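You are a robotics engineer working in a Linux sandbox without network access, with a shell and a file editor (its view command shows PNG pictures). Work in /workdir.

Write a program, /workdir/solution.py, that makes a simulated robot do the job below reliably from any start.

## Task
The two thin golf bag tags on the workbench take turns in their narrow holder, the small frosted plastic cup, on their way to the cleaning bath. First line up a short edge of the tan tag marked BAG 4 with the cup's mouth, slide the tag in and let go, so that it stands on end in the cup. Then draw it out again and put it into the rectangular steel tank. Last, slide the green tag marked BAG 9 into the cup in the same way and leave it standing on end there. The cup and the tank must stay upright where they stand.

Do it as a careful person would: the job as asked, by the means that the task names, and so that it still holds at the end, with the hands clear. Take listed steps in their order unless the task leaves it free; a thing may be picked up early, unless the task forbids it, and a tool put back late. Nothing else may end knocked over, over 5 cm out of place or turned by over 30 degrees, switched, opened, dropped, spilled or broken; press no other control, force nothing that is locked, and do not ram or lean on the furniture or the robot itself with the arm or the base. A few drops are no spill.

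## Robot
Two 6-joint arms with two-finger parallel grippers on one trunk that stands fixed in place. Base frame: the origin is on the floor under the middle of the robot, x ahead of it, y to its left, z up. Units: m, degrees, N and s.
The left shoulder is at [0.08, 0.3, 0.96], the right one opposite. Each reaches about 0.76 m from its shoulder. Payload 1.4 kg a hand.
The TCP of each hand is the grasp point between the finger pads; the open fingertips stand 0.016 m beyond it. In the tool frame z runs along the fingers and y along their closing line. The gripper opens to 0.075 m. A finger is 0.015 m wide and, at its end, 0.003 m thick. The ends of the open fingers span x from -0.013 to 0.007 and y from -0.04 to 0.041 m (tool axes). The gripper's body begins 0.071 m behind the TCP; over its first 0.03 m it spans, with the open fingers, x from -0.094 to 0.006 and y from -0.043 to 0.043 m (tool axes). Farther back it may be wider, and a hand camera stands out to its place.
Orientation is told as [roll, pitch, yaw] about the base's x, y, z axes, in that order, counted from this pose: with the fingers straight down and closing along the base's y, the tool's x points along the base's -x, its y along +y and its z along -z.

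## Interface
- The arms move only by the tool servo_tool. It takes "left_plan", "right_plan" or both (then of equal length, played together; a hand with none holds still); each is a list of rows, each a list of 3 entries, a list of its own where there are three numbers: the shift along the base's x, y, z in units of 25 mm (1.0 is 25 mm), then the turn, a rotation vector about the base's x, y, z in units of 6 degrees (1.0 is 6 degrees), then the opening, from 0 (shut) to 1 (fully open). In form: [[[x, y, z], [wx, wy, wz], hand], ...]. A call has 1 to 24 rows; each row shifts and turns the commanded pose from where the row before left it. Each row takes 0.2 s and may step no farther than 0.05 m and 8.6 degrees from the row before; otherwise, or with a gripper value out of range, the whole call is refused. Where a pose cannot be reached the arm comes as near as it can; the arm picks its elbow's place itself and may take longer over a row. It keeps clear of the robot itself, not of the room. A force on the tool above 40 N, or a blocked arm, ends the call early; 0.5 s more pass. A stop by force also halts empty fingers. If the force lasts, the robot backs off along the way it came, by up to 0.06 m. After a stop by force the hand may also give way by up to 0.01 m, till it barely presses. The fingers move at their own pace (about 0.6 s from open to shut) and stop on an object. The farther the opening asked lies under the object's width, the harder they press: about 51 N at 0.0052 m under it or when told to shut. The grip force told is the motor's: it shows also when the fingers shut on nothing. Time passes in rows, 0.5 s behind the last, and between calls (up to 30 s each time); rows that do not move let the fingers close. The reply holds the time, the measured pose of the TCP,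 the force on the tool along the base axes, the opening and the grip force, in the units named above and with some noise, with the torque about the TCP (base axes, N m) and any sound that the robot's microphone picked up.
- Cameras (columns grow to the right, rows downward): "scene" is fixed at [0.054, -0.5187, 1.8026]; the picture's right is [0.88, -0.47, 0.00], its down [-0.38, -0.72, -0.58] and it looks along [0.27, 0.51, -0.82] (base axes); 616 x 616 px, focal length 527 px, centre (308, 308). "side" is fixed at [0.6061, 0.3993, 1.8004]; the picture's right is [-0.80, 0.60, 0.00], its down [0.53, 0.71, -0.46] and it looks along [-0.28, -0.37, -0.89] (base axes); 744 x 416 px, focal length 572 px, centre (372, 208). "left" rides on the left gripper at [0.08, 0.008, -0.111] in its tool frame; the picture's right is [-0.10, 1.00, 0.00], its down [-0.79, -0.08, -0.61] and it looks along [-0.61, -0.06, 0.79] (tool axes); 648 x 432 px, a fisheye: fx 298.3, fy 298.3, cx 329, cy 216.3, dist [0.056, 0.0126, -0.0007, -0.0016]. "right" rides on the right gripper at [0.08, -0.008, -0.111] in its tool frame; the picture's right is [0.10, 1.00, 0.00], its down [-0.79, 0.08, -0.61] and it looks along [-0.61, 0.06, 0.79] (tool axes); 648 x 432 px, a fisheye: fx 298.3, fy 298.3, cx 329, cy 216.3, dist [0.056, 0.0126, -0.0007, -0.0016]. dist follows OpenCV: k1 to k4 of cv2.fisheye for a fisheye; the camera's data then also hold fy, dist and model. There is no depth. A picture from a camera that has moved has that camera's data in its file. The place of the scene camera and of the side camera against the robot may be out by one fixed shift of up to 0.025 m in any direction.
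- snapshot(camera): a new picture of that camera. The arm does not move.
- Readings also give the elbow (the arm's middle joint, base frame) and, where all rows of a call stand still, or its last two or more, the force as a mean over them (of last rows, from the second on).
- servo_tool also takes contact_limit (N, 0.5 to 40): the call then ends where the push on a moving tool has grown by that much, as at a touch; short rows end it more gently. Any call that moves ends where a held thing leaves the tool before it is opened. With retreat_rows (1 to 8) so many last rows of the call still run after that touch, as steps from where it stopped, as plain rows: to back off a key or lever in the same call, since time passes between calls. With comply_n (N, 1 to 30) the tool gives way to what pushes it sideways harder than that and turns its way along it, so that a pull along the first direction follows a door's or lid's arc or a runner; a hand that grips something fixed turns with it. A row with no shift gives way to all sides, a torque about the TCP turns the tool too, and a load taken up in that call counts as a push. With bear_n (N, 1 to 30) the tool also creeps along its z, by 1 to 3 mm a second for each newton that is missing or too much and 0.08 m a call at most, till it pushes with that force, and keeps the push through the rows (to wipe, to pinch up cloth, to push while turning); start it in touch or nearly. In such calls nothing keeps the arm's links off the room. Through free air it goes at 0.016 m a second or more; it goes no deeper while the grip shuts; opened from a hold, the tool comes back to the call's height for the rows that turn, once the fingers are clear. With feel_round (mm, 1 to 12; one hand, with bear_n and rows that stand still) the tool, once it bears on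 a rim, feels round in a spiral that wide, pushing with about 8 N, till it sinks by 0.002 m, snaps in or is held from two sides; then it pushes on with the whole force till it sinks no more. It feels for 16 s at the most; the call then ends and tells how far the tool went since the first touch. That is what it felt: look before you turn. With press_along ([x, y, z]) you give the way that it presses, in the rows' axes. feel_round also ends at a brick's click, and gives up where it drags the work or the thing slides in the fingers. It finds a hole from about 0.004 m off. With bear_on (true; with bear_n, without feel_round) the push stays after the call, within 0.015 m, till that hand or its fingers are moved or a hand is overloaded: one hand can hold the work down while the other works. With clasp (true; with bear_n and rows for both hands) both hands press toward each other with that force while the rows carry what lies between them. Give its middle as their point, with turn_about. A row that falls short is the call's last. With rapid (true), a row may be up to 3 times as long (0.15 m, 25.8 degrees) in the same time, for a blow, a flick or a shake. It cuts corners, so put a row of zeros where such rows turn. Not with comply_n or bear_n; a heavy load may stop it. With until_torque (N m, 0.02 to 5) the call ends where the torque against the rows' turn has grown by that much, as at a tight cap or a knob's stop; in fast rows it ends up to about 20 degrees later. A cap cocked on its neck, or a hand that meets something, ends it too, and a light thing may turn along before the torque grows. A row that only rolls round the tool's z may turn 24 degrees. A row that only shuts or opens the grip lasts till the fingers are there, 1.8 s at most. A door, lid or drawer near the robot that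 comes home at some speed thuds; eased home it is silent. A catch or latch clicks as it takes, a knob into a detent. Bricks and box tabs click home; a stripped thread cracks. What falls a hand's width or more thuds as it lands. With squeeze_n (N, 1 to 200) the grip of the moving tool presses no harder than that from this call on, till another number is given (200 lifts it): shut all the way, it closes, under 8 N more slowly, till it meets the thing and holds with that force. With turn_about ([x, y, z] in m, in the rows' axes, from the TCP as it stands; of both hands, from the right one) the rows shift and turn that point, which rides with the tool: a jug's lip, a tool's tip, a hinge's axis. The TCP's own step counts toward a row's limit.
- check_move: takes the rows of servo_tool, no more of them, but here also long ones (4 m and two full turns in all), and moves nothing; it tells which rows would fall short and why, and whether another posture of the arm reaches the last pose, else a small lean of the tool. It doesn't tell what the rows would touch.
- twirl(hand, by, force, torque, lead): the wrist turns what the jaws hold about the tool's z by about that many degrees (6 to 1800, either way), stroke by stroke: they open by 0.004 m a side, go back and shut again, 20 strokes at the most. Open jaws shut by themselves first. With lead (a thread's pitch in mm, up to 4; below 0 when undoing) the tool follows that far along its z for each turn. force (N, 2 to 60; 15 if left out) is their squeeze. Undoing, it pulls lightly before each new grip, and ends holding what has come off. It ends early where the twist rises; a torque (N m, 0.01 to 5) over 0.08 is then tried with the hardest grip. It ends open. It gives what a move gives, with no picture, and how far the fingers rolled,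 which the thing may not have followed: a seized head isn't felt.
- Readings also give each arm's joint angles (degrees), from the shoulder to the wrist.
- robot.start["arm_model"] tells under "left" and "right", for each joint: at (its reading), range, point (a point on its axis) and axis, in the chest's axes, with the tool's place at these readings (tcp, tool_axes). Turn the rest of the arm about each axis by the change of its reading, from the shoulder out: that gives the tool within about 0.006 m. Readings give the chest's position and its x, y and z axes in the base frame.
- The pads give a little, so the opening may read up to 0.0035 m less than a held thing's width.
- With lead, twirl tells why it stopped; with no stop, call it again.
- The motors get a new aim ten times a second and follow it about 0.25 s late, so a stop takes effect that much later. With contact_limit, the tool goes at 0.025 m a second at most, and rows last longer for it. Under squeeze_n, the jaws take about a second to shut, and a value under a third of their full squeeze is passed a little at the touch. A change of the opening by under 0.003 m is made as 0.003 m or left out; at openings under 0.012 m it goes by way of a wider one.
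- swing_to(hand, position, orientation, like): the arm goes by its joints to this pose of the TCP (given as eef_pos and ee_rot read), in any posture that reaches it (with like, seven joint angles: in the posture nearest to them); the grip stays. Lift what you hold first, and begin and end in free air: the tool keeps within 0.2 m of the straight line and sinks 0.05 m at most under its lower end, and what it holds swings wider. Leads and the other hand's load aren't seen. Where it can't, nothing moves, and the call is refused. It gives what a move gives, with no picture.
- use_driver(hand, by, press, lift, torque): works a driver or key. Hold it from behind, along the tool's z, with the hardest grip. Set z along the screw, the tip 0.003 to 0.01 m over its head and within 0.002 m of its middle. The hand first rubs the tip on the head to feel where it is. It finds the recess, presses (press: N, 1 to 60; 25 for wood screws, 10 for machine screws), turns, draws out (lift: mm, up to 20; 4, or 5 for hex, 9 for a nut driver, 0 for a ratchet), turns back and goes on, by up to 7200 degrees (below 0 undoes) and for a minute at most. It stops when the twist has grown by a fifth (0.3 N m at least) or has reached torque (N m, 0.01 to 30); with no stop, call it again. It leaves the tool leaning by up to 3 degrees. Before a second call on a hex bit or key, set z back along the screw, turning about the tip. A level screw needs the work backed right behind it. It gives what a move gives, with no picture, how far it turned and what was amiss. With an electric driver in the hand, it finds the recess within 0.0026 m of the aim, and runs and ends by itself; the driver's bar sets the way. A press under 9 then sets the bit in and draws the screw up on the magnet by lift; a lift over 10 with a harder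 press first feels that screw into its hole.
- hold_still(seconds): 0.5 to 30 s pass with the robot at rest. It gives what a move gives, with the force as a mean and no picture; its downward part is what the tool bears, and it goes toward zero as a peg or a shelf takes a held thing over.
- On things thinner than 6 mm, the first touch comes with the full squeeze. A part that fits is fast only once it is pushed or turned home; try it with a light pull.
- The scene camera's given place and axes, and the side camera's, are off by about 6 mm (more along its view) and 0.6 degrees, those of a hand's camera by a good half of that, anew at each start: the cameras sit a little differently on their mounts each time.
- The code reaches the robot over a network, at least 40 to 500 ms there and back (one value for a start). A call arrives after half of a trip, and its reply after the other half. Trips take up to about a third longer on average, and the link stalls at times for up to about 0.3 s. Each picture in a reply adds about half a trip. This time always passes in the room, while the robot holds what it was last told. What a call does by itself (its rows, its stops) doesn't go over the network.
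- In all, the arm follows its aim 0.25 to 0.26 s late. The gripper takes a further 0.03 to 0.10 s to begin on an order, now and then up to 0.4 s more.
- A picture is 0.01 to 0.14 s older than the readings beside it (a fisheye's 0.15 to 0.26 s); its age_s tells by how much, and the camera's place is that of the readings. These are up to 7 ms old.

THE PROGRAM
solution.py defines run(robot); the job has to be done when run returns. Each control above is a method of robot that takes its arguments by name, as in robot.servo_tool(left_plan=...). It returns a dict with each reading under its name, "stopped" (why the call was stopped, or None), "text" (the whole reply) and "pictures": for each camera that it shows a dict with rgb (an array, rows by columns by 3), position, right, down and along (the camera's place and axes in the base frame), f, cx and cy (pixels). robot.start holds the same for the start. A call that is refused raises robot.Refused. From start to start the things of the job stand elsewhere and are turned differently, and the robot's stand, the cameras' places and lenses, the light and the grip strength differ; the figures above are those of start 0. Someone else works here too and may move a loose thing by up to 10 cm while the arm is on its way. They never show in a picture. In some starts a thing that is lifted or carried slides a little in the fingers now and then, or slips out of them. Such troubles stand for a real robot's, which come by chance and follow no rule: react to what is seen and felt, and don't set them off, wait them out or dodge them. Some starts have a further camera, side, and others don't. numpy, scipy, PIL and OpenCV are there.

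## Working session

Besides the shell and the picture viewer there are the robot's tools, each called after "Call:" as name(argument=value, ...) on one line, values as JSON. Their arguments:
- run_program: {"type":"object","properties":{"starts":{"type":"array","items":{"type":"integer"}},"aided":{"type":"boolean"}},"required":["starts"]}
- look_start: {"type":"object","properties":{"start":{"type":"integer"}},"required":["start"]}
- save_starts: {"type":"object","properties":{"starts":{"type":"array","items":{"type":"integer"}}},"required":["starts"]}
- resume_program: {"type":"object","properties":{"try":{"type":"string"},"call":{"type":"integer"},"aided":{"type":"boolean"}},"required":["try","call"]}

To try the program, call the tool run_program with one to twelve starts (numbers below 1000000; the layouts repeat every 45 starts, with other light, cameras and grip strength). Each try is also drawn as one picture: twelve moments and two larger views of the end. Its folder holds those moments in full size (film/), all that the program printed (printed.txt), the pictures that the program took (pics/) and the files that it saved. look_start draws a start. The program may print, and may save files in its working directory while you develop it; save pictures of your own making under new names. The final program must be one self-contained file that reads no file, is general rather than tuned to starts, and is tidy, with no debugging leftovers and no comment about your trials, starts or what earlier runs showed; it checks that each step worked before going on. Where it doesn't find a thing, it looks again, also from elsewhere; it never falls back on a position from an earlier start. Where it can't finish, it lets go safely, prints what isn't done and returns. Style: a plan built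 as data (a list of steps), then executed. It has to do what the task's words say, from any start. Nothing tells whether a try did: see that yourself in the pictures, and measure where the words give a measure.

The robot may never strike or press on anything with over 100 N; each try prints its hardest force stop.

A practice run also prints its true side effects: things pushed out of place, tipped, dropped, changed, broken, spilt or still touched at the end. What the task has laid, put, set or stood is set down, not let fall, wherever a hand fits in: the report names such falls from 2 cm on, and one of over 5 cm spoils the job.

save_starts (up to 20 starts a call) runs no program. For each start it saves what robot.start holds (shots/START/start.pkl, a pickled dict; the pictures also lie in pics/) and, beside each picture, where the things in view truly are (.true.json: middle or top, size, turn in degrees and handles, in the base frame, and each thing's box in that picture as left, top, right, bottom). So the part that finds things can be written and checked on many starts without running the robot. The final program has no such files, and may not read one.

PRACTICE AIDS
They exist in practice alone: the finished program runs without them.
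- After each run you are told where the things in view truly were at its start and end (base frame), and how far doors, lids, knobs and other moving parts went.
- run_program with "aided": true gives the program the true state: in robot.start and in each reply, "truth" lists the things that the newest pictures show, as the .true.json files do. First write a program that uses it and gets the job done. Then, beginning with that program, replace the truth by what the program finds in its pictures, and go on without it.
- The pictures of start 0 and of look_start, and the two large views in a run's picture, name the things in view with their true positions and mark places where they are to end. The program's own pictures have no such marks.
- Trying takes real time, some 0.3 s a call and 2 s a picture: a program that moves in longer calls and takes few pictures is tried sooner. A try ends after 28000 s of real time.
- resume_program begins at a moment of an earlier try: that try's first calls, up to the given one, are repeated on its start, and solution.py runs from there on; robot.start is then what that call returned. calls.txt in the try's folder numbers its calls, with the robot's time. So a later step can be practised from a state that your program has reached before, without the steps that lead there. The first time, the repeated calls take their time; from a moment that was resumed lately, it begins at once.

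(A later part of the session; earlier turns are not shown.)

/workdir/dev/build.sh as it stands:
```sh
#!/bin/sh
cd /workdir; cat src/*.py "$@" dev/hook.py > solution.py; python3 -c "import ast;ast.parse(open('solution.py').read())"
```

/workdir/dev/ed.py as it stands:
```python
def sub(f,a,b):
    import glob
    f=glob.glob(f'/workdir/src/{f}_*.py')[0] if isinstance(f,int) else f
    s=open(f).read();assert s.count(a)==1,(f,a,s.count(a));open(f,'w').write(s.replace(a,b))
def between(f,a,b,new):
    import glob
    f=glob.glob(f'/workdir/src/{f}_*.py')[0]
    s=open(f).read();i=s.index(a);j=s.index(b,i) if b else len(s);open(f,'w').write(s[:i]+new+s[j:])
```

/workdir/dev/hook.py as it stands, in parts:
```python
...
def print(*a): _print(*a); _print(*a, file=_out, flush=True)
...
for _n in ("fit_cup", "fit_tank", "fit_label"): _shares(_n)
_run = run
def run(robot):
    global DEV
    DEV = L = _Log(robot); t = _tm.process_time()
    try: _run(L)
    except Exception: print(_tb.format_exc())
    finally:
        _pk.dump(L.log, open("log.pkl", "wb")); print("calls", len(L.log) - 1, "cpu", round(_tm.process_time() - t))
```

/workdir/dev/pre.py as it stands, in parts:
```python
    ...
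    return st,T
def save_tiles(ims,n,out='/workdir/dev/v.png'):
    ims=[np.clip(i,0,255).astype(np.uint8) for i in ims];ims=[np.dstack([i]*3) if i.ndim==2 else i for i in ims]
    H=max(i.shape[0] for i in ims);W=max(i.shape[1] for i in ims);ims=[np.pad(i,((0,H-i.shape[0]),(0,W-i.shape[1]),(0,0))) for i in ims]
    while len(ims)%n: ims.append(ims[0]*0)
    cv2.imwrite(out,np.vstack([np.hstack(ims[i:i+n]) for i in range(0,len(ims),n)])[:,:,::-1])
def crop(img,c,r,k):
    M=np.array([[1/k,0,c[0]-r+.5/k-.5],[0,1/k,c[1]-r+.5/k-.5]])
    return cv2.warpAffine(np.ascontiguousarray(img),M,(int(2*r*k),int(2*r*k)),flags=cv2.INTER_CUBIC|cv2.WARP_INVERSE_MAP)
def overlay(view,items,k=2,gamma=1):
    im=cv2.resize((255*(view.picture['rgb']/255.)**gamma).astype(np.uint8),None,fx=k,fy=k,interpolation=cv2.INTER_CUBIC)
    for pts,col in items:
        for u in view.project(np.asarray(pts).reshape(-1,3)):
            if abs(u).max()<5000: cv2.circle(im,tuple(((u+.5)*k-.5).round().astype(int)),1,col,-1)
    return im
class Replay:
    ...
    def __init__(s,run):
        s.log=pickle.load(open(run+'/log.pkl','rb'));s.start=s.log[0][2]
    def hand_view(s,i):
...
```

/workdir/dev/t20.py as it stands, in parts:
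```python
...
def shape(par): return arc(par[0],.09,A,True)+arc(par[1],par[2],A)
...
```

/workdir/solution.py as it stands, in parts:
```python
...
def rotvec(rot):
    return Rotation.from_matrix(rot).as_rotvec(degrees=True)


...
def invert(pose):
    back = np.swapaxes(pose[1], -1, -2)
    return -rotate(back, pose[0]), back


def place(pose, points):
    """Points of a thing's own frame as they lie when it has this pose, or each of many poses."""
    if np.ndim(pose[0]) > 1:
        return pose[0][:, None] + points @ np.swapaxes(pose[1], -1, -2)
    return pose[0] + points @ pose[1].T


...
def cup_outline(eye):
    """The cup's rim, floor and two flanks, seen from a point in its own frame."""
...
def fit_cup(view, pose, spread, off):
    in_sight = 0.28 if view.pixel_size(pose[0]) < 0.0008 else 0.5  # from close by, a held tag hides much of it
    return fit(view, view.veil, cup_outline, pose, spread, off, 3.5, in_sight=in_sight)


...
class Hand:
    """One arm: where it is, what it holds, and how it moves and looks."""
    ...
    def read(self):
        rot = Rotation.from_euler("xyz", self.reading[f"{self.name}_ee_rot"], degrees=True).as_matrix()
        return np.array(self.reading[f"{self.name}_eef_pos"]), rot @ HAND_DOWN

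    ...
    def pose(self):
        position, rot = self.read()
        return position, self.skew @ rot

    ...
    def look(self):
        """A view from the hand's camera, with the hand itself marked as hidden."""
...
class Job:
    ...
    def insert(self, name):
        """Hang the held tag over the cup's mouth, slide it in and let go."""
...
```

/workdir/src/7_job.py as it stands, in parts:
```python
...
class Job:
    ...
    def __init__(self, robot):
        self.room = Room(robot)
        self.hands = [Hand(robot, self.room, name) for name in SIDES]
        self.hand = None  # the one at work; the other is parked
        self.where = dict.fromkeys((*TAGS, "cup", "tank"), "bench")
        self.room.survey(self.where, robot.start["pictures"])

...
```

```bash
cd /workdir; grep -B12 -A1 "gone from under" runs/010_start2/trace.txt | sed -n 14,40p; echo; sed -n '/stand the green/,+12p' runs/010_start2/trace.txt; echo;  sed -n '/stand the green/,+12p' runs/010_start3/trace.txt | head -16; echo; grep -B6  "gone from under" runs/010_start6/trace.txt | head -8; sed -n '/put the tan/,+24p' runs/010_start6/trace.txt | head -26
```

```text
[12]   survey {'tan': (487, -64), 'green': (430, -155), 'cup': (465, 45), 'tank': (488, 232)}
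--
[51]   travel r [ 292.9   43.4 1053.2] az 70 tilt 20 slack 12 miss [ 1.5 -1.2 -5.7]
[53]   survey {'green': (431, -159), 'cup': (464, 38), 'tank': (488, 222)}
[54]    fit_label 1.00
[54]   grip [35.1  0.5 27.6] [-1.   0.6  0.5] w 0.0489
[54]   find cup 0.76
[54]   level [453.7  35.2 892.6] yaw 3 skew [-2.4 -1.3 -0. ]
[54]   choose reach the cup 3 [np.float64(45.0)]
[55]   travel r [ 415.1   -3.1 1091.9] az 44 tilt 71 slack 64 miss [-3.9  0.1  2.4]
[56]   move r [ 418.7    0.4 1080.9] miss [-1.1  0.6 -4.4] [-0.5  0.8  0.2] F [-1.1, 0.1, 1.2]
[57]    fit_label 1.00
[57]   grip [35.1  0.5 27.5] [-1.3  1.4  0.4] w 0.0489
[57]    fit_cup 0.41
  trouble: the cup has gone from under the hand
  stock tan edges at call 58
--
[60]   travel r [ 280.7   35.2 1065.8] az 70 tilt 20 slack 8 miss [ 0.6 -1.3  1.4]
[62]   survey {'green': (420, -162), 'cup': (453, 35), 'tank': (477, 219)}
[63]    fit_label 1.00
[63]   grip [35.1  0.5 27.6] [-0.7  1.   0.6] w 0.0489
[63]   find cup 0.77
[63]   level [455.6  34.8 890.9] yaw -3 skew [-2.4 -1.1 -0. ]
[63]   choose reach the cup 3 [np.float64(45.0)]
[64]   travel r [ 416.8   -3.7 1090.1] az 45 tilt 71 slack 63 miss [-3.1  0.3  2.4]
[65]   move r [ 420.4   -0.2 1079.1] miss [-0.6  1.8 -3.9] [-0.6  0.8  0.1] F [-0.1, -0.5, 1.2]
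[66]    fit_label 1.00

stand the green tag in the cup
[174]   choose reach the cup 0 [np.float64(40.0)]
[174]   choose look from close by 66 []
[175]   travel r [ 290.5   41.9 1053.2] az 70 tilt 20 slack 13 miss [-1.  -2.4  3.7]
[177]   survey {'cup': (462, 36), 'tank': (480, 219)}
[178]    fit_label 1.00
[178]   grip [35.2  0.5 27.8] [-0.8  0.5  0.6] w 0.0489
[178]   find cup 0.74
[178]   level [453.6  35.7 891.3] yaw 2 skew [-2.6 -1.  -0.1]
[178]   choose reach the cup 0 [np.float64(40.0)]
[179]   travel r [ 411.7    0.9 1090.7] az 39 tilt 71 slack 63 miss [-3.2 -0.5  3.5]
[180]   move r [ 415.6    4.1 1079.7] miss [ 0.6  0.4 -0.6] [-0.4  0.2 -0.1] F [0.9, 1.4, 2.2]
[181]    fit_label 0.73
Not done: pick up the green tag; stand the green tag in the cup
calls 204 cpu 91

stand the green tag in the cup
[142]   choose reach the cup 0 [np.float64(30.0)]
[142]   choose look from close by 75 []
[143]   travel r [ 483.  -205.3 1051.3] az 9 tilt 20 slack 11 miss [ 0.5 -0.8 -1.1]
[145]   survey {'cup': (511, -51), 'tank': (449, 213)}
[146]    fit_label 1.00
[146]   grip [36.1  1.1 29.2] [-0.8 -0.5  1.6] w 0.0489
[146]   find cup 0.75
[146]   level [514.  -55.6 887.9] yaw -3 skew [ 1.3  2.5 -0. ]
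[146]   choose reach the cup 0 [np.float64(30.0)]
[147]   travel r [ 466.5  -82.7 1089. ] az 30 tilt 70 slack 63 miss [-0.7 -2.6  3.9]
[148]   move r [ 470.8  -80.2 1078. ] miss [-1.5  1.  -2.8] [-0.3  0.1  0.4] F [0.0, -0.4, 1.7]
[149]    fit_label 0.57
stand the green tag in the cup
[154]   choose reach the cup 0 [np.float64(30.0)]
[154]   choose look from close by 60 []

[20]   choose reach the cup 8 [np.float64(70.0)]
[21]   travel r [ 448.1 -179.5 1089.1] az 69 tilt 70 slack 26 miss [-1.5 -0.2  0.3]
[22]   move r [ 449.8 -174.8 1078.1] miss [-0.2 -2.7 -1.1] [-0.  -0.1  0. ] F [0.2, 0.0, 1.1]
[23]    fit_label 1.00
[23]   grip [35.3 -0.5 28.2] [-0.3  0.1 -0.9] w 0.0489
[23]    fit_cup 0.20
  trouble: the cup has gone from under the hand
--
put the tan tag into the tank
[98]   choose look from close by 108 []
[99]   travel r [ 308.8  118.  1046.3] az 51 tilt 30 slack 12 miss [-1.1 -4.1  5.5]
[101]   survey {'green': (451, -341), 'cup': (482, -126), 'tank': (482, 71)}
[102]   grip [25.5  0.1 31.8] [ 74.4 -23.4  51.8] w 0.0039
[102]   find tank None
[102]   choose look from close by 21 []
[103]   travel r [ 241.5   59.5 1090.8] az 61 tilt 30 slack 14 miss [ 2.9 -2.1 -0.8]
[105]   survey {'green': (451, -341), 'cup': (481, -123), 'tank': (483, 72)}
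[106]   grip [25.5  0.1 31.8] [ 74.4 -23.4  51.8] w 0.0039
[106]   find tank 0.72
[106]   level [551.6 100.9 909.2] yaw 8 skew [-3.4 -5.9  0.2]
  trouble: there is no way to lay the tan tag flat
  stock tan faces at call 106
put the tan tag into the tank
[106]   choose look from close by 76 []
[107]   travel r [ 362.2  105.8 1060.9] az 59 tilt 40 slack 28 miss [ 0.1 -3.8  1. ]
[109]   survey {'green': (451, -341), 'cup': (482, -125), 'tank': (483, 72)}
[110]   grip [25.5  0.1 31.8] [ 74.4 -23.4  51.8] w 0.0039
[110]   find tank None
[110]   choose look from close by 19 []
[111]   travel r [ 243.4  101.9 1090.8] az 51 tilt 30 slack 11 miss [ 0.9 -0.5 -7.8]
[113]   survey {'green': (451, -341), 'cup': (482, -126), 'tank': (483, 72)}
[114]   grip [25.5  0.1 31.8] [ 74.4 -23.4  51.8] w 0.0039
[114]   find tank None
put the tan tag into the tank
```

```bash
cd /workdir; cat > dev/pics.py <<'EOF'
"""pics.py ncols width run:call ... -> dev/v.png"""
import pickle,sys,glob,cv2,numpy as np
n,w=int(sys.argv[1]),int(sys.argv[2]);ims=[];logs={}
for a in sys.argv[3:]:
    run,calls=a.split(':');d=glob.glob(f'/workdir/runs/{run}')[0]
    L=logs.setdefault(d,None) or pickle.load(open(d+'/log.pkl','rb'));logs[d]=L
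    for c in calls.split(','):
        cam=None
        if c[-1].isalpha(): c,cam=c.rstrip('abcdefghijklmnopqrstuvwxyz'),c.lstrip('0123456789')
        P=L[int(c)][2]['pictures'];im=P[cam or next(iter(P))]['rgb']
        im=cv2.resize(np.ascontiguousarray(im),(w,int(w*im.shape[0]/im.shape[1])),interpolation=cv2.INTER_CUBIC)
        cv2.putText(im,f'{run}:{c}',(3,14),0,.5,(255,255,0),1);ims.append(im)
H=max(i.shape[0] for i in ims);ims=[np.pad(i,((0,H-i.shape[0]),(0,0),(0,0))) for i in ims]
while len(ims)%n: ims.append(ims[0]*0)
cv2.imwrite('/workdir/dev/v.png',np.vstack([np.hstack(ims[i:i+n]) for i in range(0,len(ims),n)])[:,:,::-1])
EOF
python3 dev/pics.py 3 600 010_start2:57,181,186 010_start3:149 010_start6:23,102,106,110,114
```

```text
(no output)
```

View /workdir/dev/v.png

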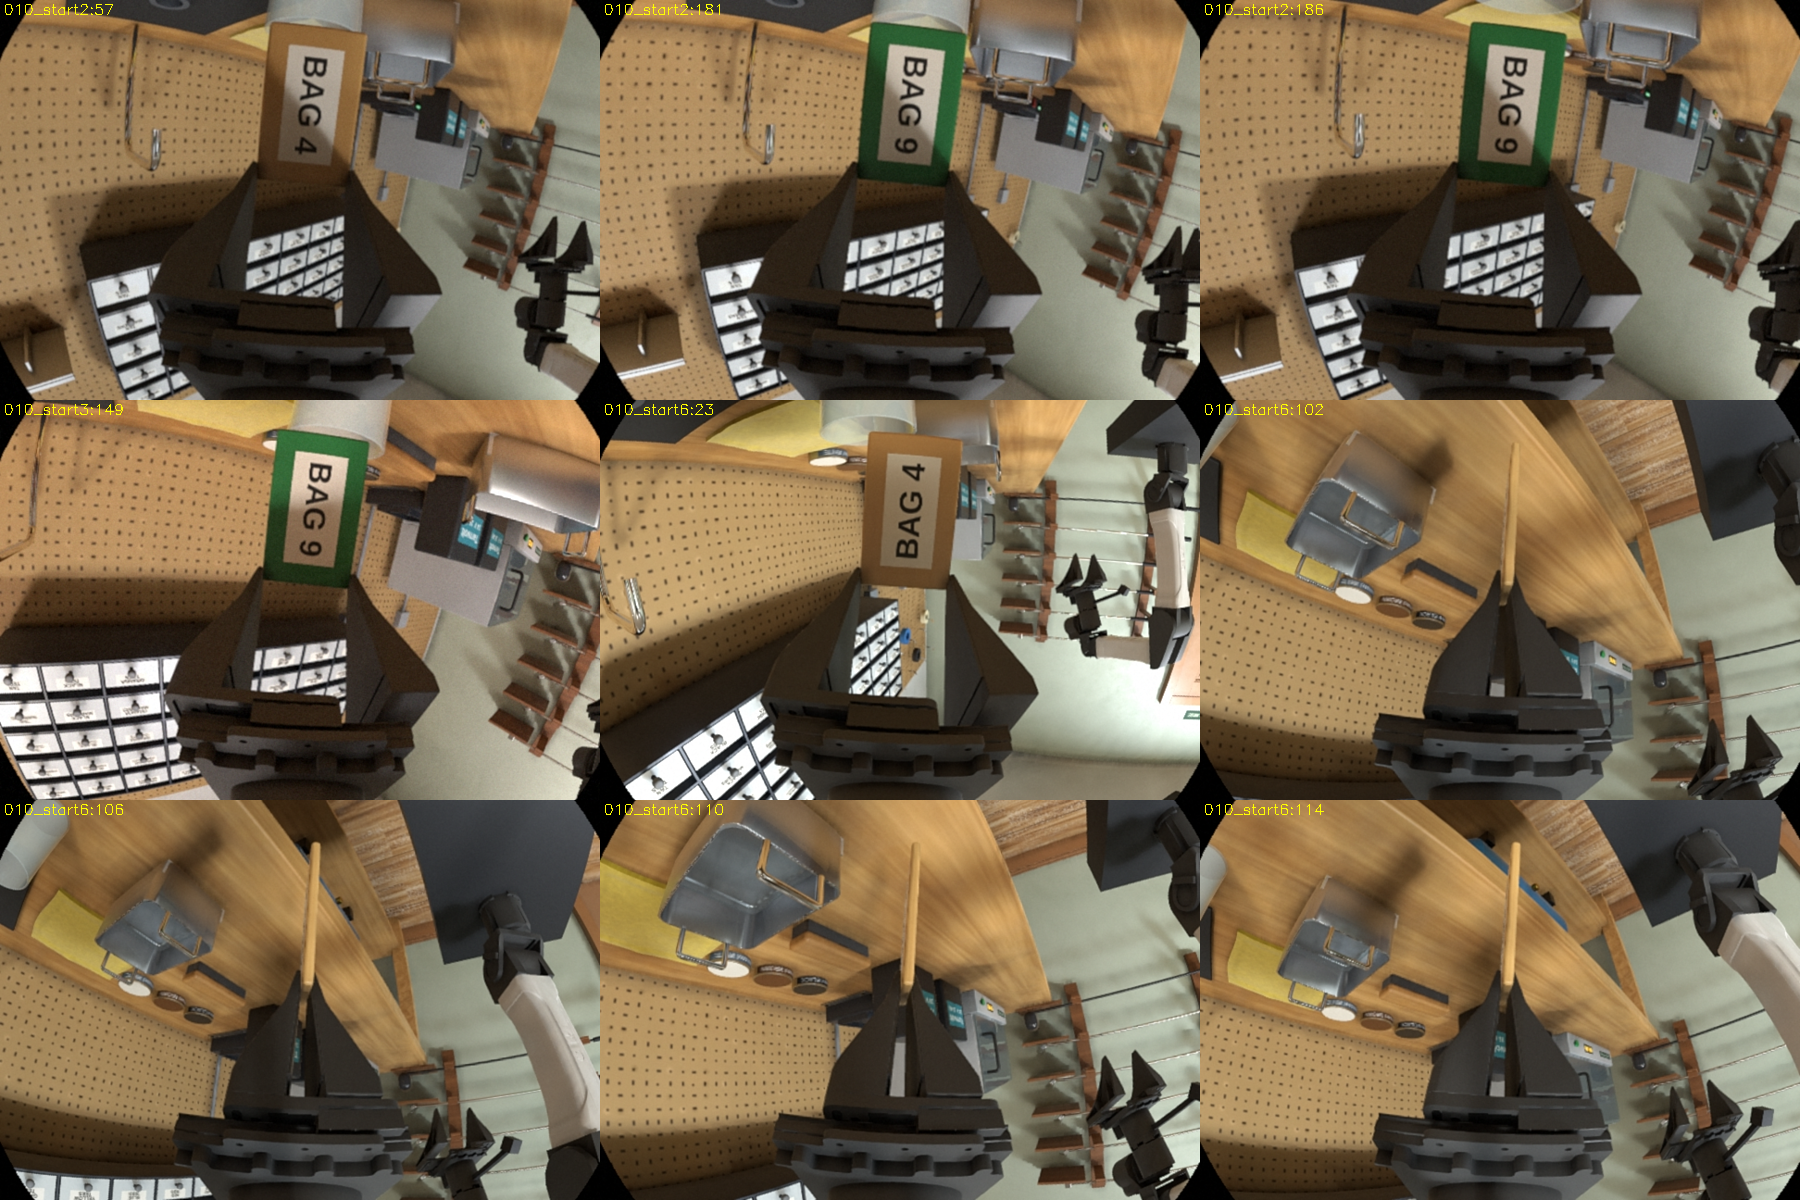

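```bash
cd /workdir; cat > /tmp/e1.py <<'EOF'
import sys; sys.path.insert(0,'/workdir/dev')
from ed import *
h='/workdir/dev/hook.py'
sub(h,'_run = run\n','''_states = {}
_look = Hand.look
def _looking(h):
    _states[len(DEV.log)] = dict(hand=h.name, skew=h.skew, mount=h.mount, tag=h.tag, grip=h.grip, things=dict(h.room.things),
        reading={k: v for k, v in h.reading.items() if k not in ("pictures", "text")},
        by=[(f.f_code.co_name, f.f_locals.get("name")) for f, _ in _tb.walk_stack(None)][:4])
    return _look(h)
Hand.look = _looking
_run = run
''')
sub(h,'_pk.dump(L.log, open("log.pkl", "wb"));','_pk.dump(L.log, open("log.pkl", "wb")); _pk.dump(_states, open("states.pkl", "wb"));')
EOF
python3 /tmp/e1.py; sh dev/build.sh
cat > dev/replay.py <<'EOF'
import pickle,sys,os,shutil,tempfile
run=os.path.abspath(sys.argv[1]);L=pickle.load(open(run+'/log.pkl','rb'))
class R:
    start=L[0][2];i=0
    class Refused(Exception):pass
    def __getattr__(s,n):
        def f(**k):
            R.i+=1;assert L[R.i][0]==n,(R.i,n,L[R.i][0]);return L[R.i][2]
        return f
d=tempfile.mkdtemp();os.chdir(d);G={};exec(open('/workdir/solution.py').read(),G);G['run'](R())
shutil.copy('states.pkl',run);shutil.rmtree(d)
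EOF
(python3 dev/replay.py runs/010_start2 | tail -1 & python3 dev/replay.py runs/010_start6 | tail -1; wait; python3 dev/replay.py runs/010_start3 | tail -1)
cat >> dev/pre.py <<'EOF'
class Case:
    """A look of a run, with the program's state at that time."""
    _cache={}
    def __init__(s,run,i):
        if run not in s._cache:
            s._cache.clear();s._cache[run]=[pickle.load(open(f'/workdir/runs/{run}/{f}.pkl','rb')) for f in('log','states')]
        s.log,S=s._cache[run];st=S[i];s.__dict__.update(st);s.name=f'{run}:{i}'
        h=s.h=Hand.__new__(Hand);h.__dict__.update(name=st['hand'],reading=st['reading'],skew=st['skew'],mount=st['mount'],mount_match=1,tag=st['tag'],grip=st['grip'],robot=s,room=None)
        s.truth=s.log[i][2].get('truth');s.i=i
    def snapshot(s,camera): return s.log[s.i][2]
    def view(s):
        try: return s.h.look()
        except Trouble:
            t=Hand.track;Hand.track=lambda *a:None;v=s.h.look();Hand.track=t;return v
def cases(pattern,pred):
    for d in sorted(glob.glob('/workdir/runs/'+pattern)):
        if os.path.exists(d+'/states.pkl'):
            for i,st in pickle.load(open(d+'/states.pkl','rb')).items():
                if pred(st): yield Case(os.path.basename(d),i)
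def case_list(specs): return [Case(a.split(':')[0],int(i)) for a in specs for i in a.split(':')[1].split(',')]
EOF
cat > dev/t30.py <<'EOF'
exec(open('dev/pre.py').read())
ims=[]
for c in case_list(sys.argv[1:]):
    v=c.view();e=c.things['cup'];p,sh=fit_cup(v,e,[0.006] * 3 + [1.0, 1.0, 4.0], 0.012)
    print(c.name,sh,1000*(p[0]-e[0]),rotvec(p[1]@e[1].T),'eye',1000*(v.pose[0]-e[0]))
    o=lambda q:place(q,cup_outline(place(invert(q),v.pose[0])).points)
    im=overlay(v,[(o(e),(255,0,0)),(o(p),(0,0,255))],k=3)
    ims.append(im[:260,600:1500]);ims.append(cv2.resize(np.clip(4*(v.veil+20),0,255),None,fx=3,fy=3,interpolation=cv2.INTER_CUBIC)[:260,600:1500])
save_tiles(ims,2)
EOF
python3 dev/t30.py 010_start2:57,66 010_start6:23,32,59 010_start3:149
```

```text
calls 204 cpu 84
calls 226 cpu 87
calls 183 cpu 59
010_start2:57 0.40983606557377045 [5.847 5.295 0.354] [ 0.343  0.145 -0.015] eye [-126.02  -131.026  147.499]
010_start2:66 0.40983606557377045 [4.176 5.459 1.816] [0.302 0.158 0.005] eye [-125.129 -130.319  147.038]
010_start6:23 0.19672131147540983 [-14.766  -5.455  -4.502] [-0.374 -0.013  0.132] eye [ -59.765 -177.588  147.862]
010_start6:32 0.5952380952380952 [ 13.089   3.309 -12.372] [1.195 0.209 0.034] eye [ -60.482 -177.042  147.885]
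010_start6:59 0.625 [ 15.581  -5.848 -10.813] [ 0.675 -1.672  0.032] eye [ -58.964 -176.946  146.378]
010_start3:149 0.5409836065573771 [-10.628  13.043   6.006] [3.212 1.161 0.393] eye [-158.302 -101.879  148.813]
```

View /workdir/dev/v.png

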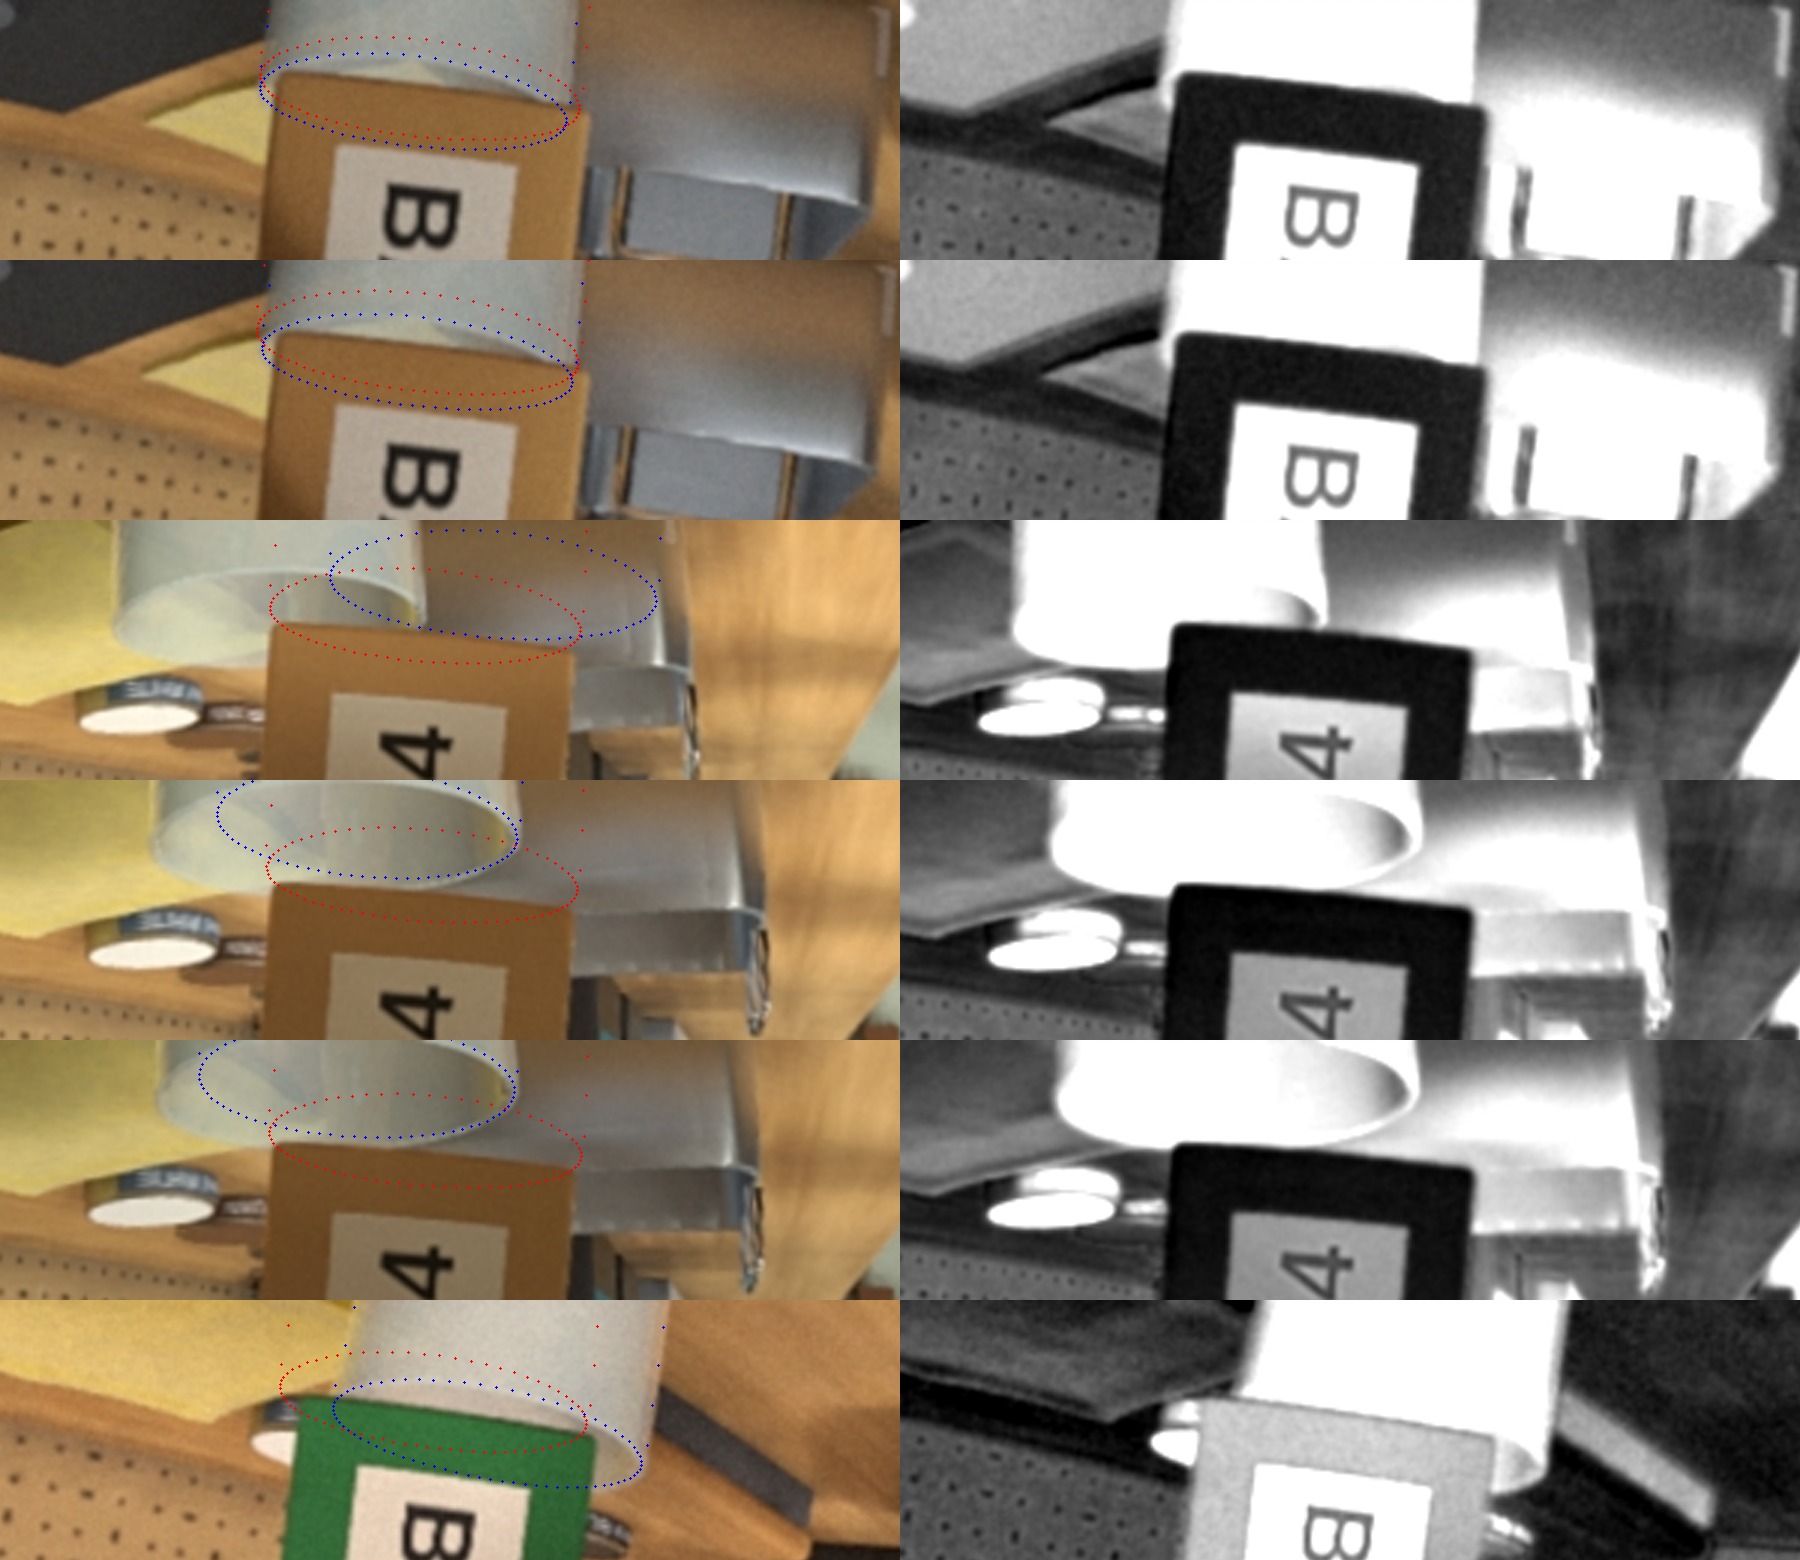

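```bash
cd /workdir; for r in 2 3; do sed -n '/put the tan/,/pick up the green/p' runs/010_start$r/trace.txt | grep -v "grip\|survey"; done; python3 - <<'EOF'
import pickle
for r in (2,3):
    S=pickle.load(open(f'runs/010_start{r}/states.pkl','rb'))
    print([(i,s['by'][0][0]) for i,s in S.items() if any(b[0]=='put_in_tank' for b in s['by'])])
EOF
```

```text
put the tan tag into the tank
[110]   choose look from close by 76 []
[111]   travel l [ 452.9  387.7 1060.2] az -9 tilt 20 slack 10 miss [-2.3 -1.6  1.5]
[114]   find tank 0.85
[114]   level [469.9 230.  869.8] yaw 57 skew [0.5 5.1 0. ]
[114]   choose lay the tan tag flat 32 []
[115]   travel l [ 493.5  263.8 1075.6] az -40 tilt 30 slack 19 miss [-2.4  2.2  2. ]
[117]   move l [ 493.5  263.8 1035.6] miss [-0.6  0.7  0.1] [-0.1  0.1  0.3] F [5.9, 0.9, 2.0]
[119]   move l [493.5 263.8 967.6] miss [-0.1  0.7  2.6] [ 0.  -0.3  0.2] F [1.9, 0.6, 5.9]
[120]   move l [493.5 263.8 953.6] miss [ 0.2  1.  15.7] [-0.1 -0.9  0.2] F [1.4, 0.8, 12.0]
[121]   opening 0.014 0.014
[122]   move l [480.6 255.2 955.6] miss [ 1.8  0.8 -1.7] [-0.2 -0.1  0. ] F [4.0, 0.7, -0.3]
[124]   move l [472.9 245.8 950.2] miss [ 0.3 -0.  -2.3] [-0.1  0.1 -0.2] F [3.6, 0.7, 1.1]
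[126]   move l [466.7 238.3 940.5] miss [-0.1  0.9 -2.2] [0.2 0.2 0.1] F [4.3, -0.2, 0.4]
[128]   move l [458.1 228.  927. ] miss [6.8 1.  5.2] [-0.1 -2.   0.2] F [4.4, 0.5, 2.5]
[130]   move l [452.8 221.6 913.5] miss [15.6 -1.4 11.9] [-1.2 -4.3  0.8] F [1.4, -0.3, 5.3]
[132]   move l [ 452.8  221.6 1013.5] miss [1.3 0.1 0.6] [-0.  -0.3  0.1] F [1.1, -0.2, -1.7]
[132]   choose look from close by 8 []
[133]   travel l [ 435.8  248.4 1044.4] az -40 tilt 20 slack 19 miss [-0.5 -2.  -1. ]
[136]   find tank 0.7
[136]   level [477.7 229.8 878.6] yaw 59 skew [0.2 4.  0. ]
[136]   in tank 0.84
pick up the green tag
put the tan tag into the tank
[83]   choose look from close by 73 []
[84]   travel l [ 397.   369.8 1056.8] az -2 tilt 20 slack 10 miss [ 0.3 -1.4  4.2]
[87]   find tank 0.86
[87]   level [445.9 204.8 879.4] yaw 147 skew [-0.7 -3.1 -0. ]
[87]   choose lay the tan tag flat 44 []
[88]   travel l [ 481.6  182.7 1079.6] az 46 tilt 49 slack -0 miss [-1.1  0.4  4.5]
[91]   move l [ 481.6  182.7 1039.6] miss [ 1.1 -1.4 -1.1] [-0.3  0.1  0.2] F [4.5, -3.7, 2.3]
[93]   move l [481.6 182.7 971.6] miss [-2.2  0.7 -1. ] [ 0.2  0.5 -0.2] F [-4.1, 3.0, -1.3]
[94]   move l [481.6 182.7 957.6] miss [-0.5 -0.6  0.3] [ 0.1  0.4 -0.2] F [-0.1, -0.5, 1.1]
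[95]   opening 0.014 0.014
[96]   move l [461.7 186.2 963.2] miss [ 2.3 -0.3  1. ] [-0.3 -0.1 -0. ] F [3.2, -1.7, 0.7]
[98]   move l [453.  194.6 957.8] miss [-0.3 -0.1  1.6] [ 0.   0.2 -0. ] F [3.1, -2.6, 1.2]
[100]   move l [445.9 201.4 948.1] miss [ 0.4 -1.2  1.6] [-0.   0.  -0.1] F [2.8, -3.7, 1.1]
[102]   move l [436.3 210.7 934.6] miss [ 0.1 -0.2  2.5] [-0.  0.  0.] F [2.6, -2.6, 0.2]
[104]   move l [ 436.3  210.7 1034.6] miss [-1.   0.5  5.9] [-0.2 -0.3 -0. ] F [-2.2, 1.9, -2.4]
[104]   choose look from close by 12 []
[105]   travel l [ 398.8  237.1 1042.5] az -44 tilt 30 slack 20 miss [-0.3 -0.7  4.2]
[108]   find tank 0.82
[108]   level [441.5 212.  873.4] yaw 148 skew [-0.2 -1.3 -0. ]
[108]   in tank 0.34
pick up the green tag
[(136, 'put_in_tank')]
[(108, 'put_in_tank')]
```

```bash
cd /workdir; python3 dev/pics.py 3 600 010_start2:114,116,127,131,136 010_start3:87,90,103,108
```

```text
Traceback (most recent call last):
  File "/workdir/dev/pics.py", line 10, in <module>
    P=L[int(c)][2]['pictures'];im=P[cam or next(iter(P))]['rgb']
                                           ~~~~^^^^^^^^^
StopIteration
```

View /workdir/dev/v.png

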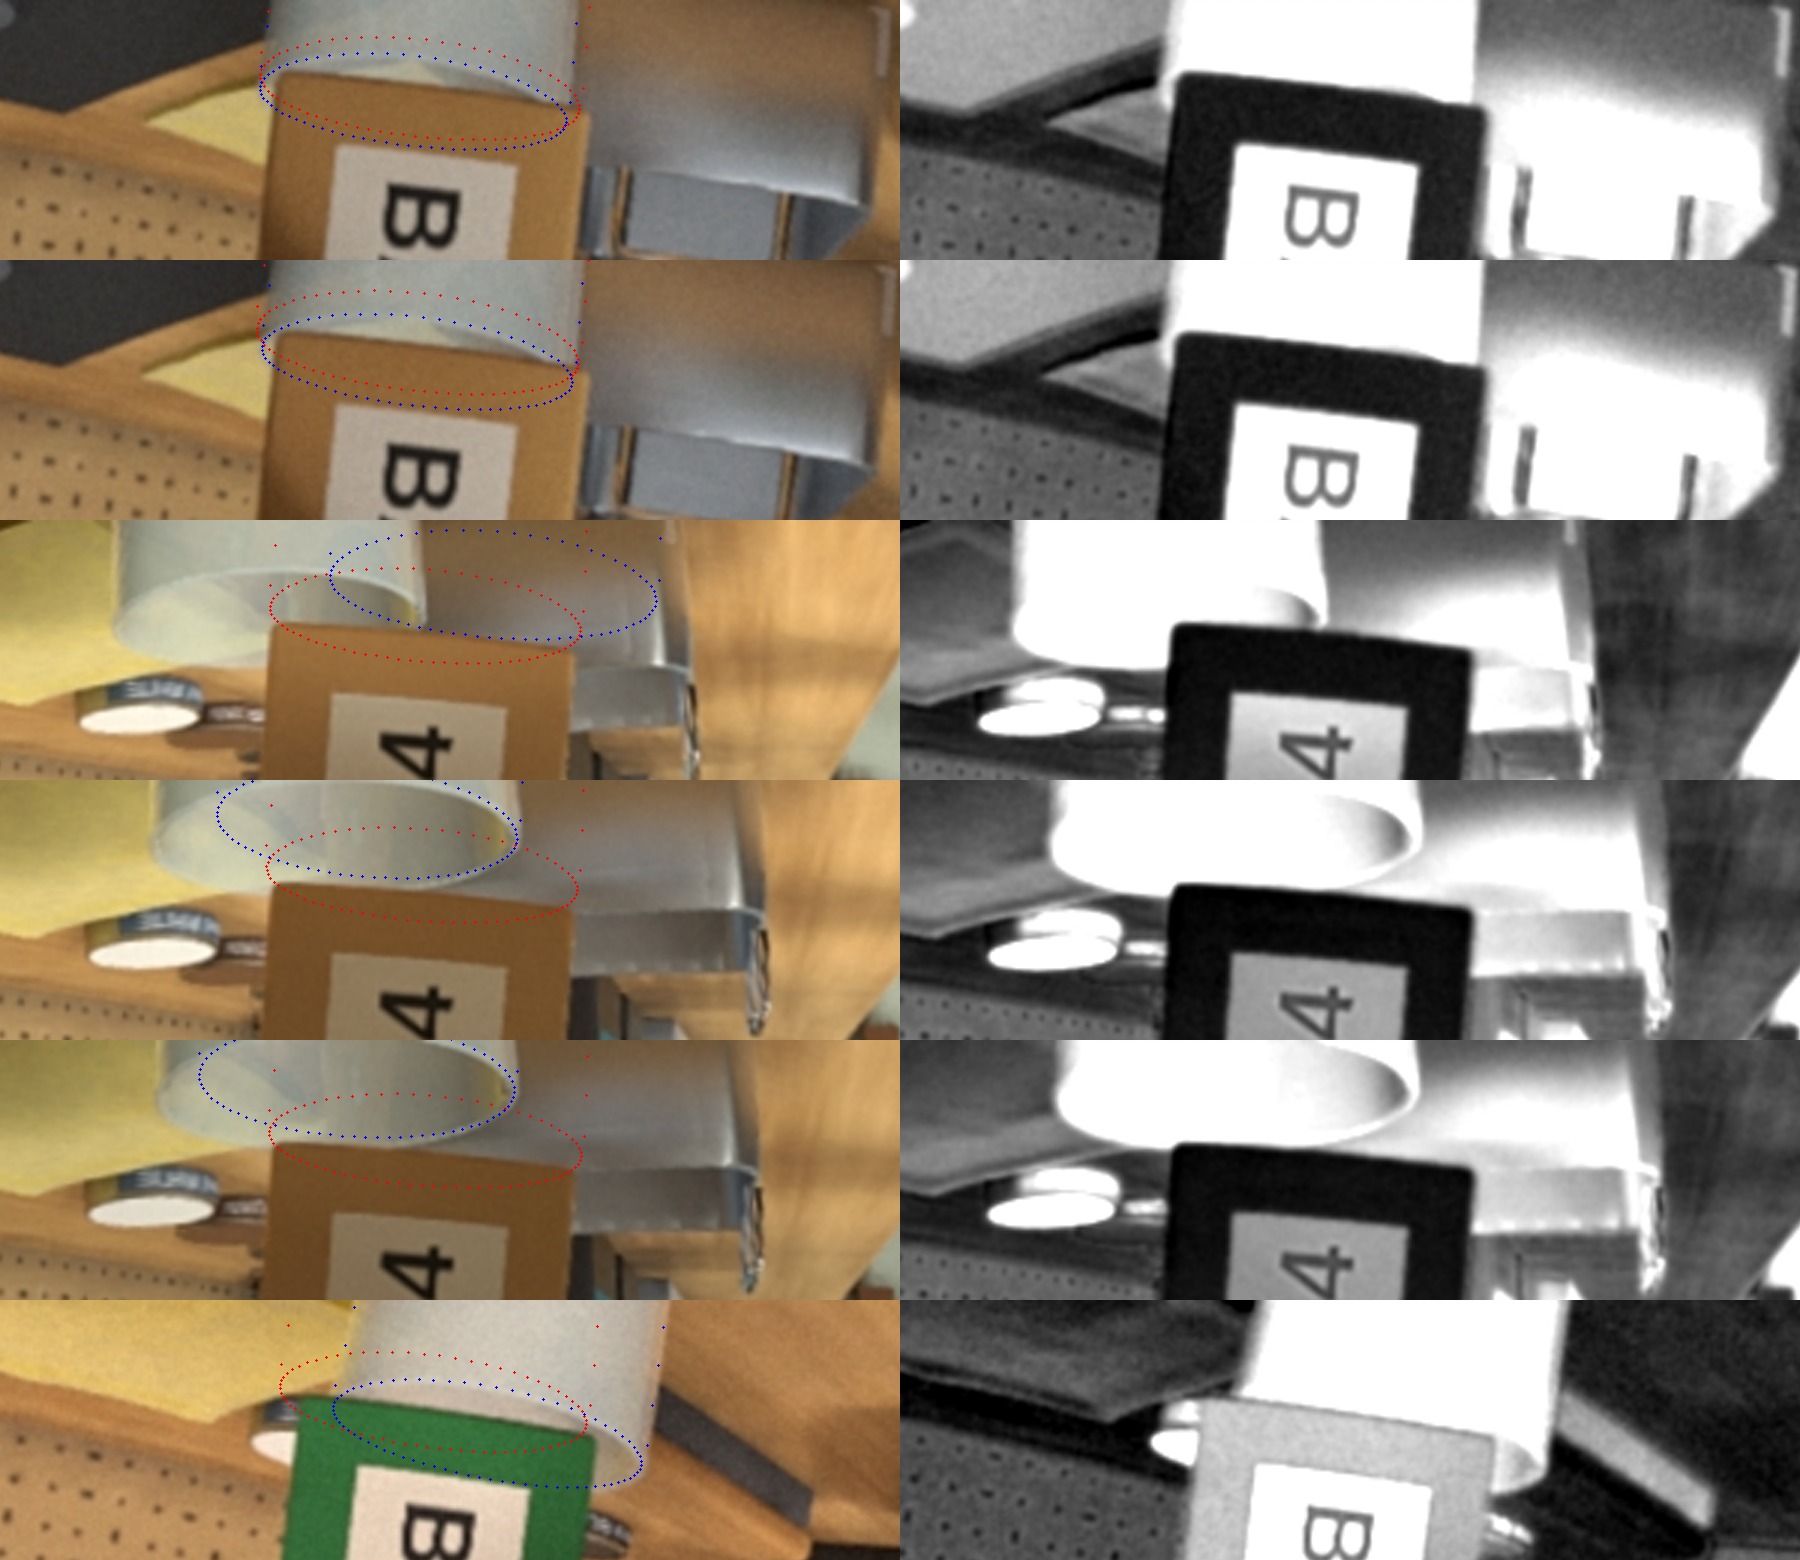

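```bash
cd /workdir; python3 dev/pics.py 3 560 010_start2:114,116,127,131,136 010_start3:87,89,103,108 && echo ok
```

```text
ok
```

View /workdir/dev/v.png

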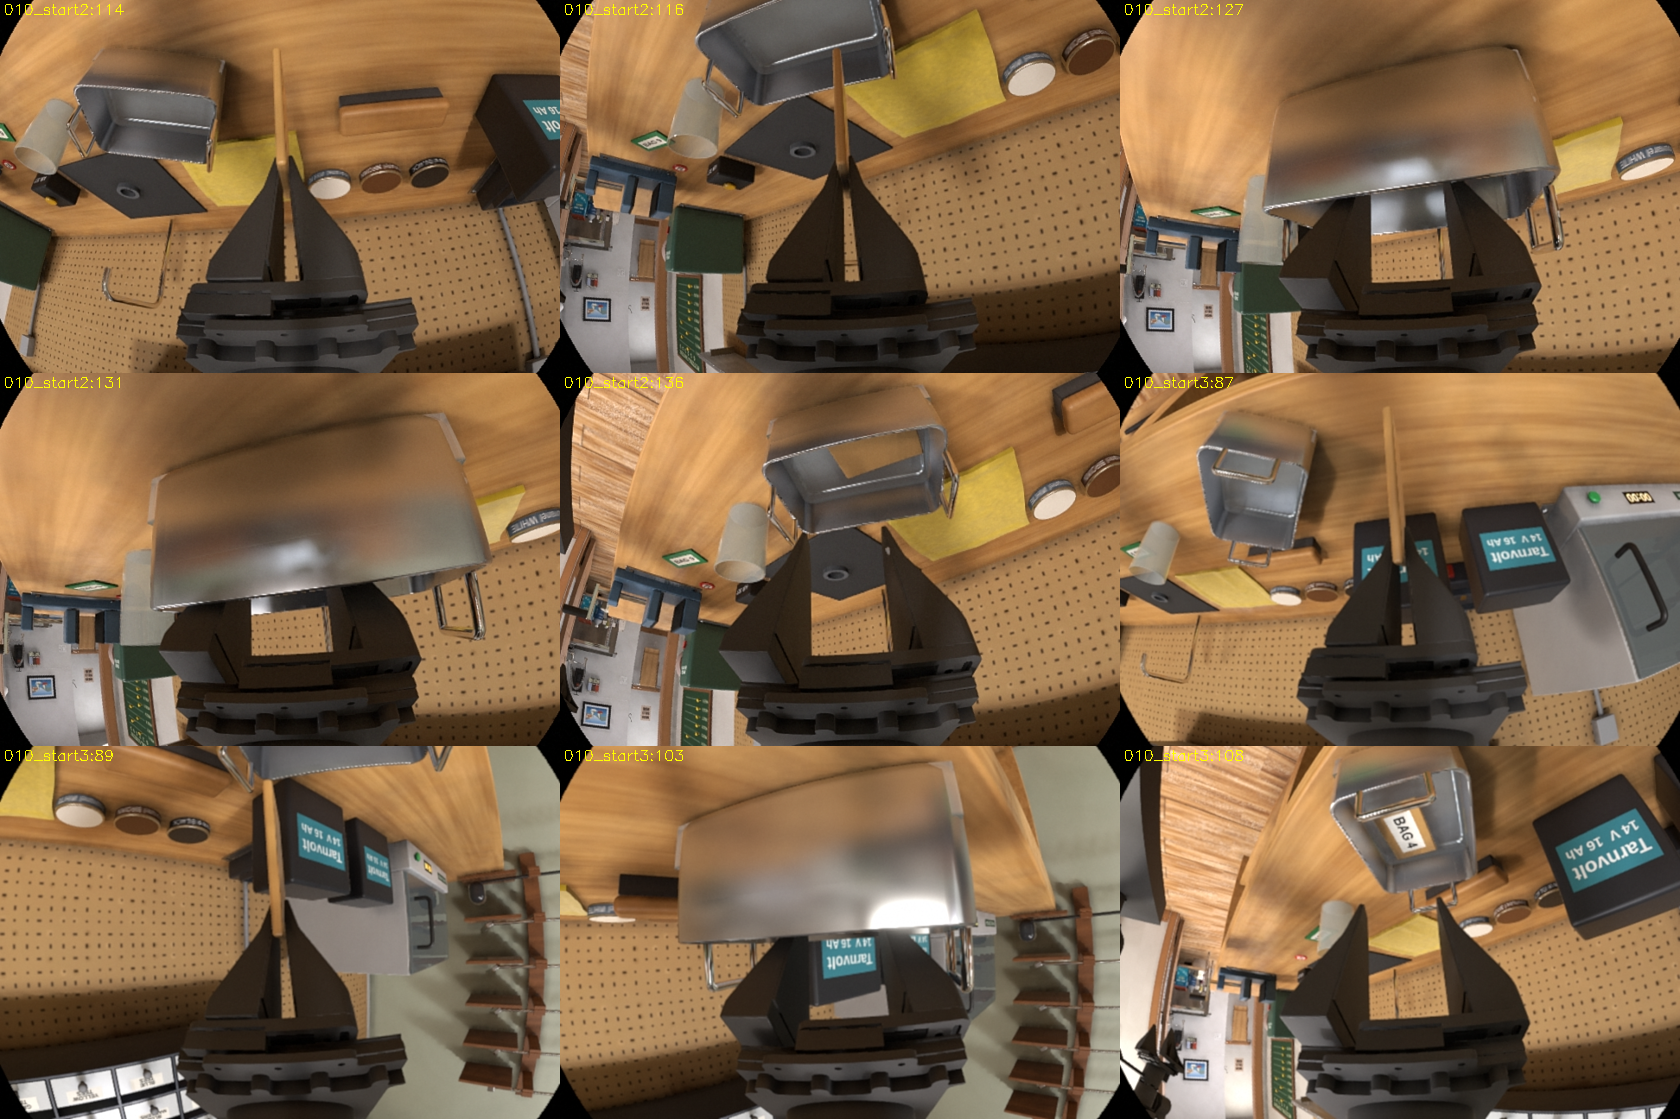

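```bash
cd /workdir; python3 - <<'EOF'
import json,glob
for f in sorted(glob.glob('shots/2/pics/*scene.true.json')):
    for t in json.load(open(f))['things']:
        if 'ultras' in t['name']: print(t)
EOF
cat > dev/t31.py <<'EOF'
exec(open('dev/pre.py').read())
ims=[]
for c,ctr in zip(case_list(['010_start2:114,136','010_start3:108','010_start6:102']),[(180,130),(340,110),(325,100),(180,110)]):
    v=c.view()
    ims.append(crop(v.picture['rgb'],ctr,125,3.2))
save_tiles([i[40:-40] for i in ims],2)
EOF
python3 - <<'EOF'
import pickle
for r in (2,3,6):
    S=pickle.load(open(f'/workdir/runs/010_start{r}/states.pkl','rb'));print([(i,s['by'][0]) for i,s in S.items()][:60:6])
EOF
python3 dev/t31.py
```

```text
{'name': 'ultrasonic pot', 'top': [0.487, 0.228, 0.884], 'size': [0.144, 0.104], 'yaw': -116.0}
{'name': 'lift-out tank of the ultrasonic bath', 'centre': [0.487, 0.228, 0.93], 'size': [0.153, 0.11, 0.1], 'yaw': -116.0, 'tilt': 0, 'foot_top_z': [0.88, 0.98], 'handles': [[0.52, 0.294, 0.978], [0.454, 0.162, 0.978]], 'box': [312, 190, 367, 269]}
[(5, ('pick_up', 'tan')), (25, ('pick_up', 'tan')), (46, ('pick_up', 'tan')), (66, ('run', None)), (90, ('insert', 'tan')), (116, ('run', None)), (136, ('put_in_tank', 'tan')), (154, ('run', None)), (178, ('run', None)), (189, ('run', None))]
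[(6, ('pick_up', 'tan')), (26, ('pick_up', 'tan')), (43, ('run', None)), (74, ('run', None)), (101, ('run', None)), (131, ('pick_up', 'green')), (149, ('run', None)), (161, ('run', None))]
[(5, ('pick_up', 'tan')), (23, ('run', None)), (41, ('run', None)), (59, ('run', None)), (87, ('run', None)), (114, ('run', None)), (154, ('run', None)), (193, ('run', None)), (220, ('run', None))]
```

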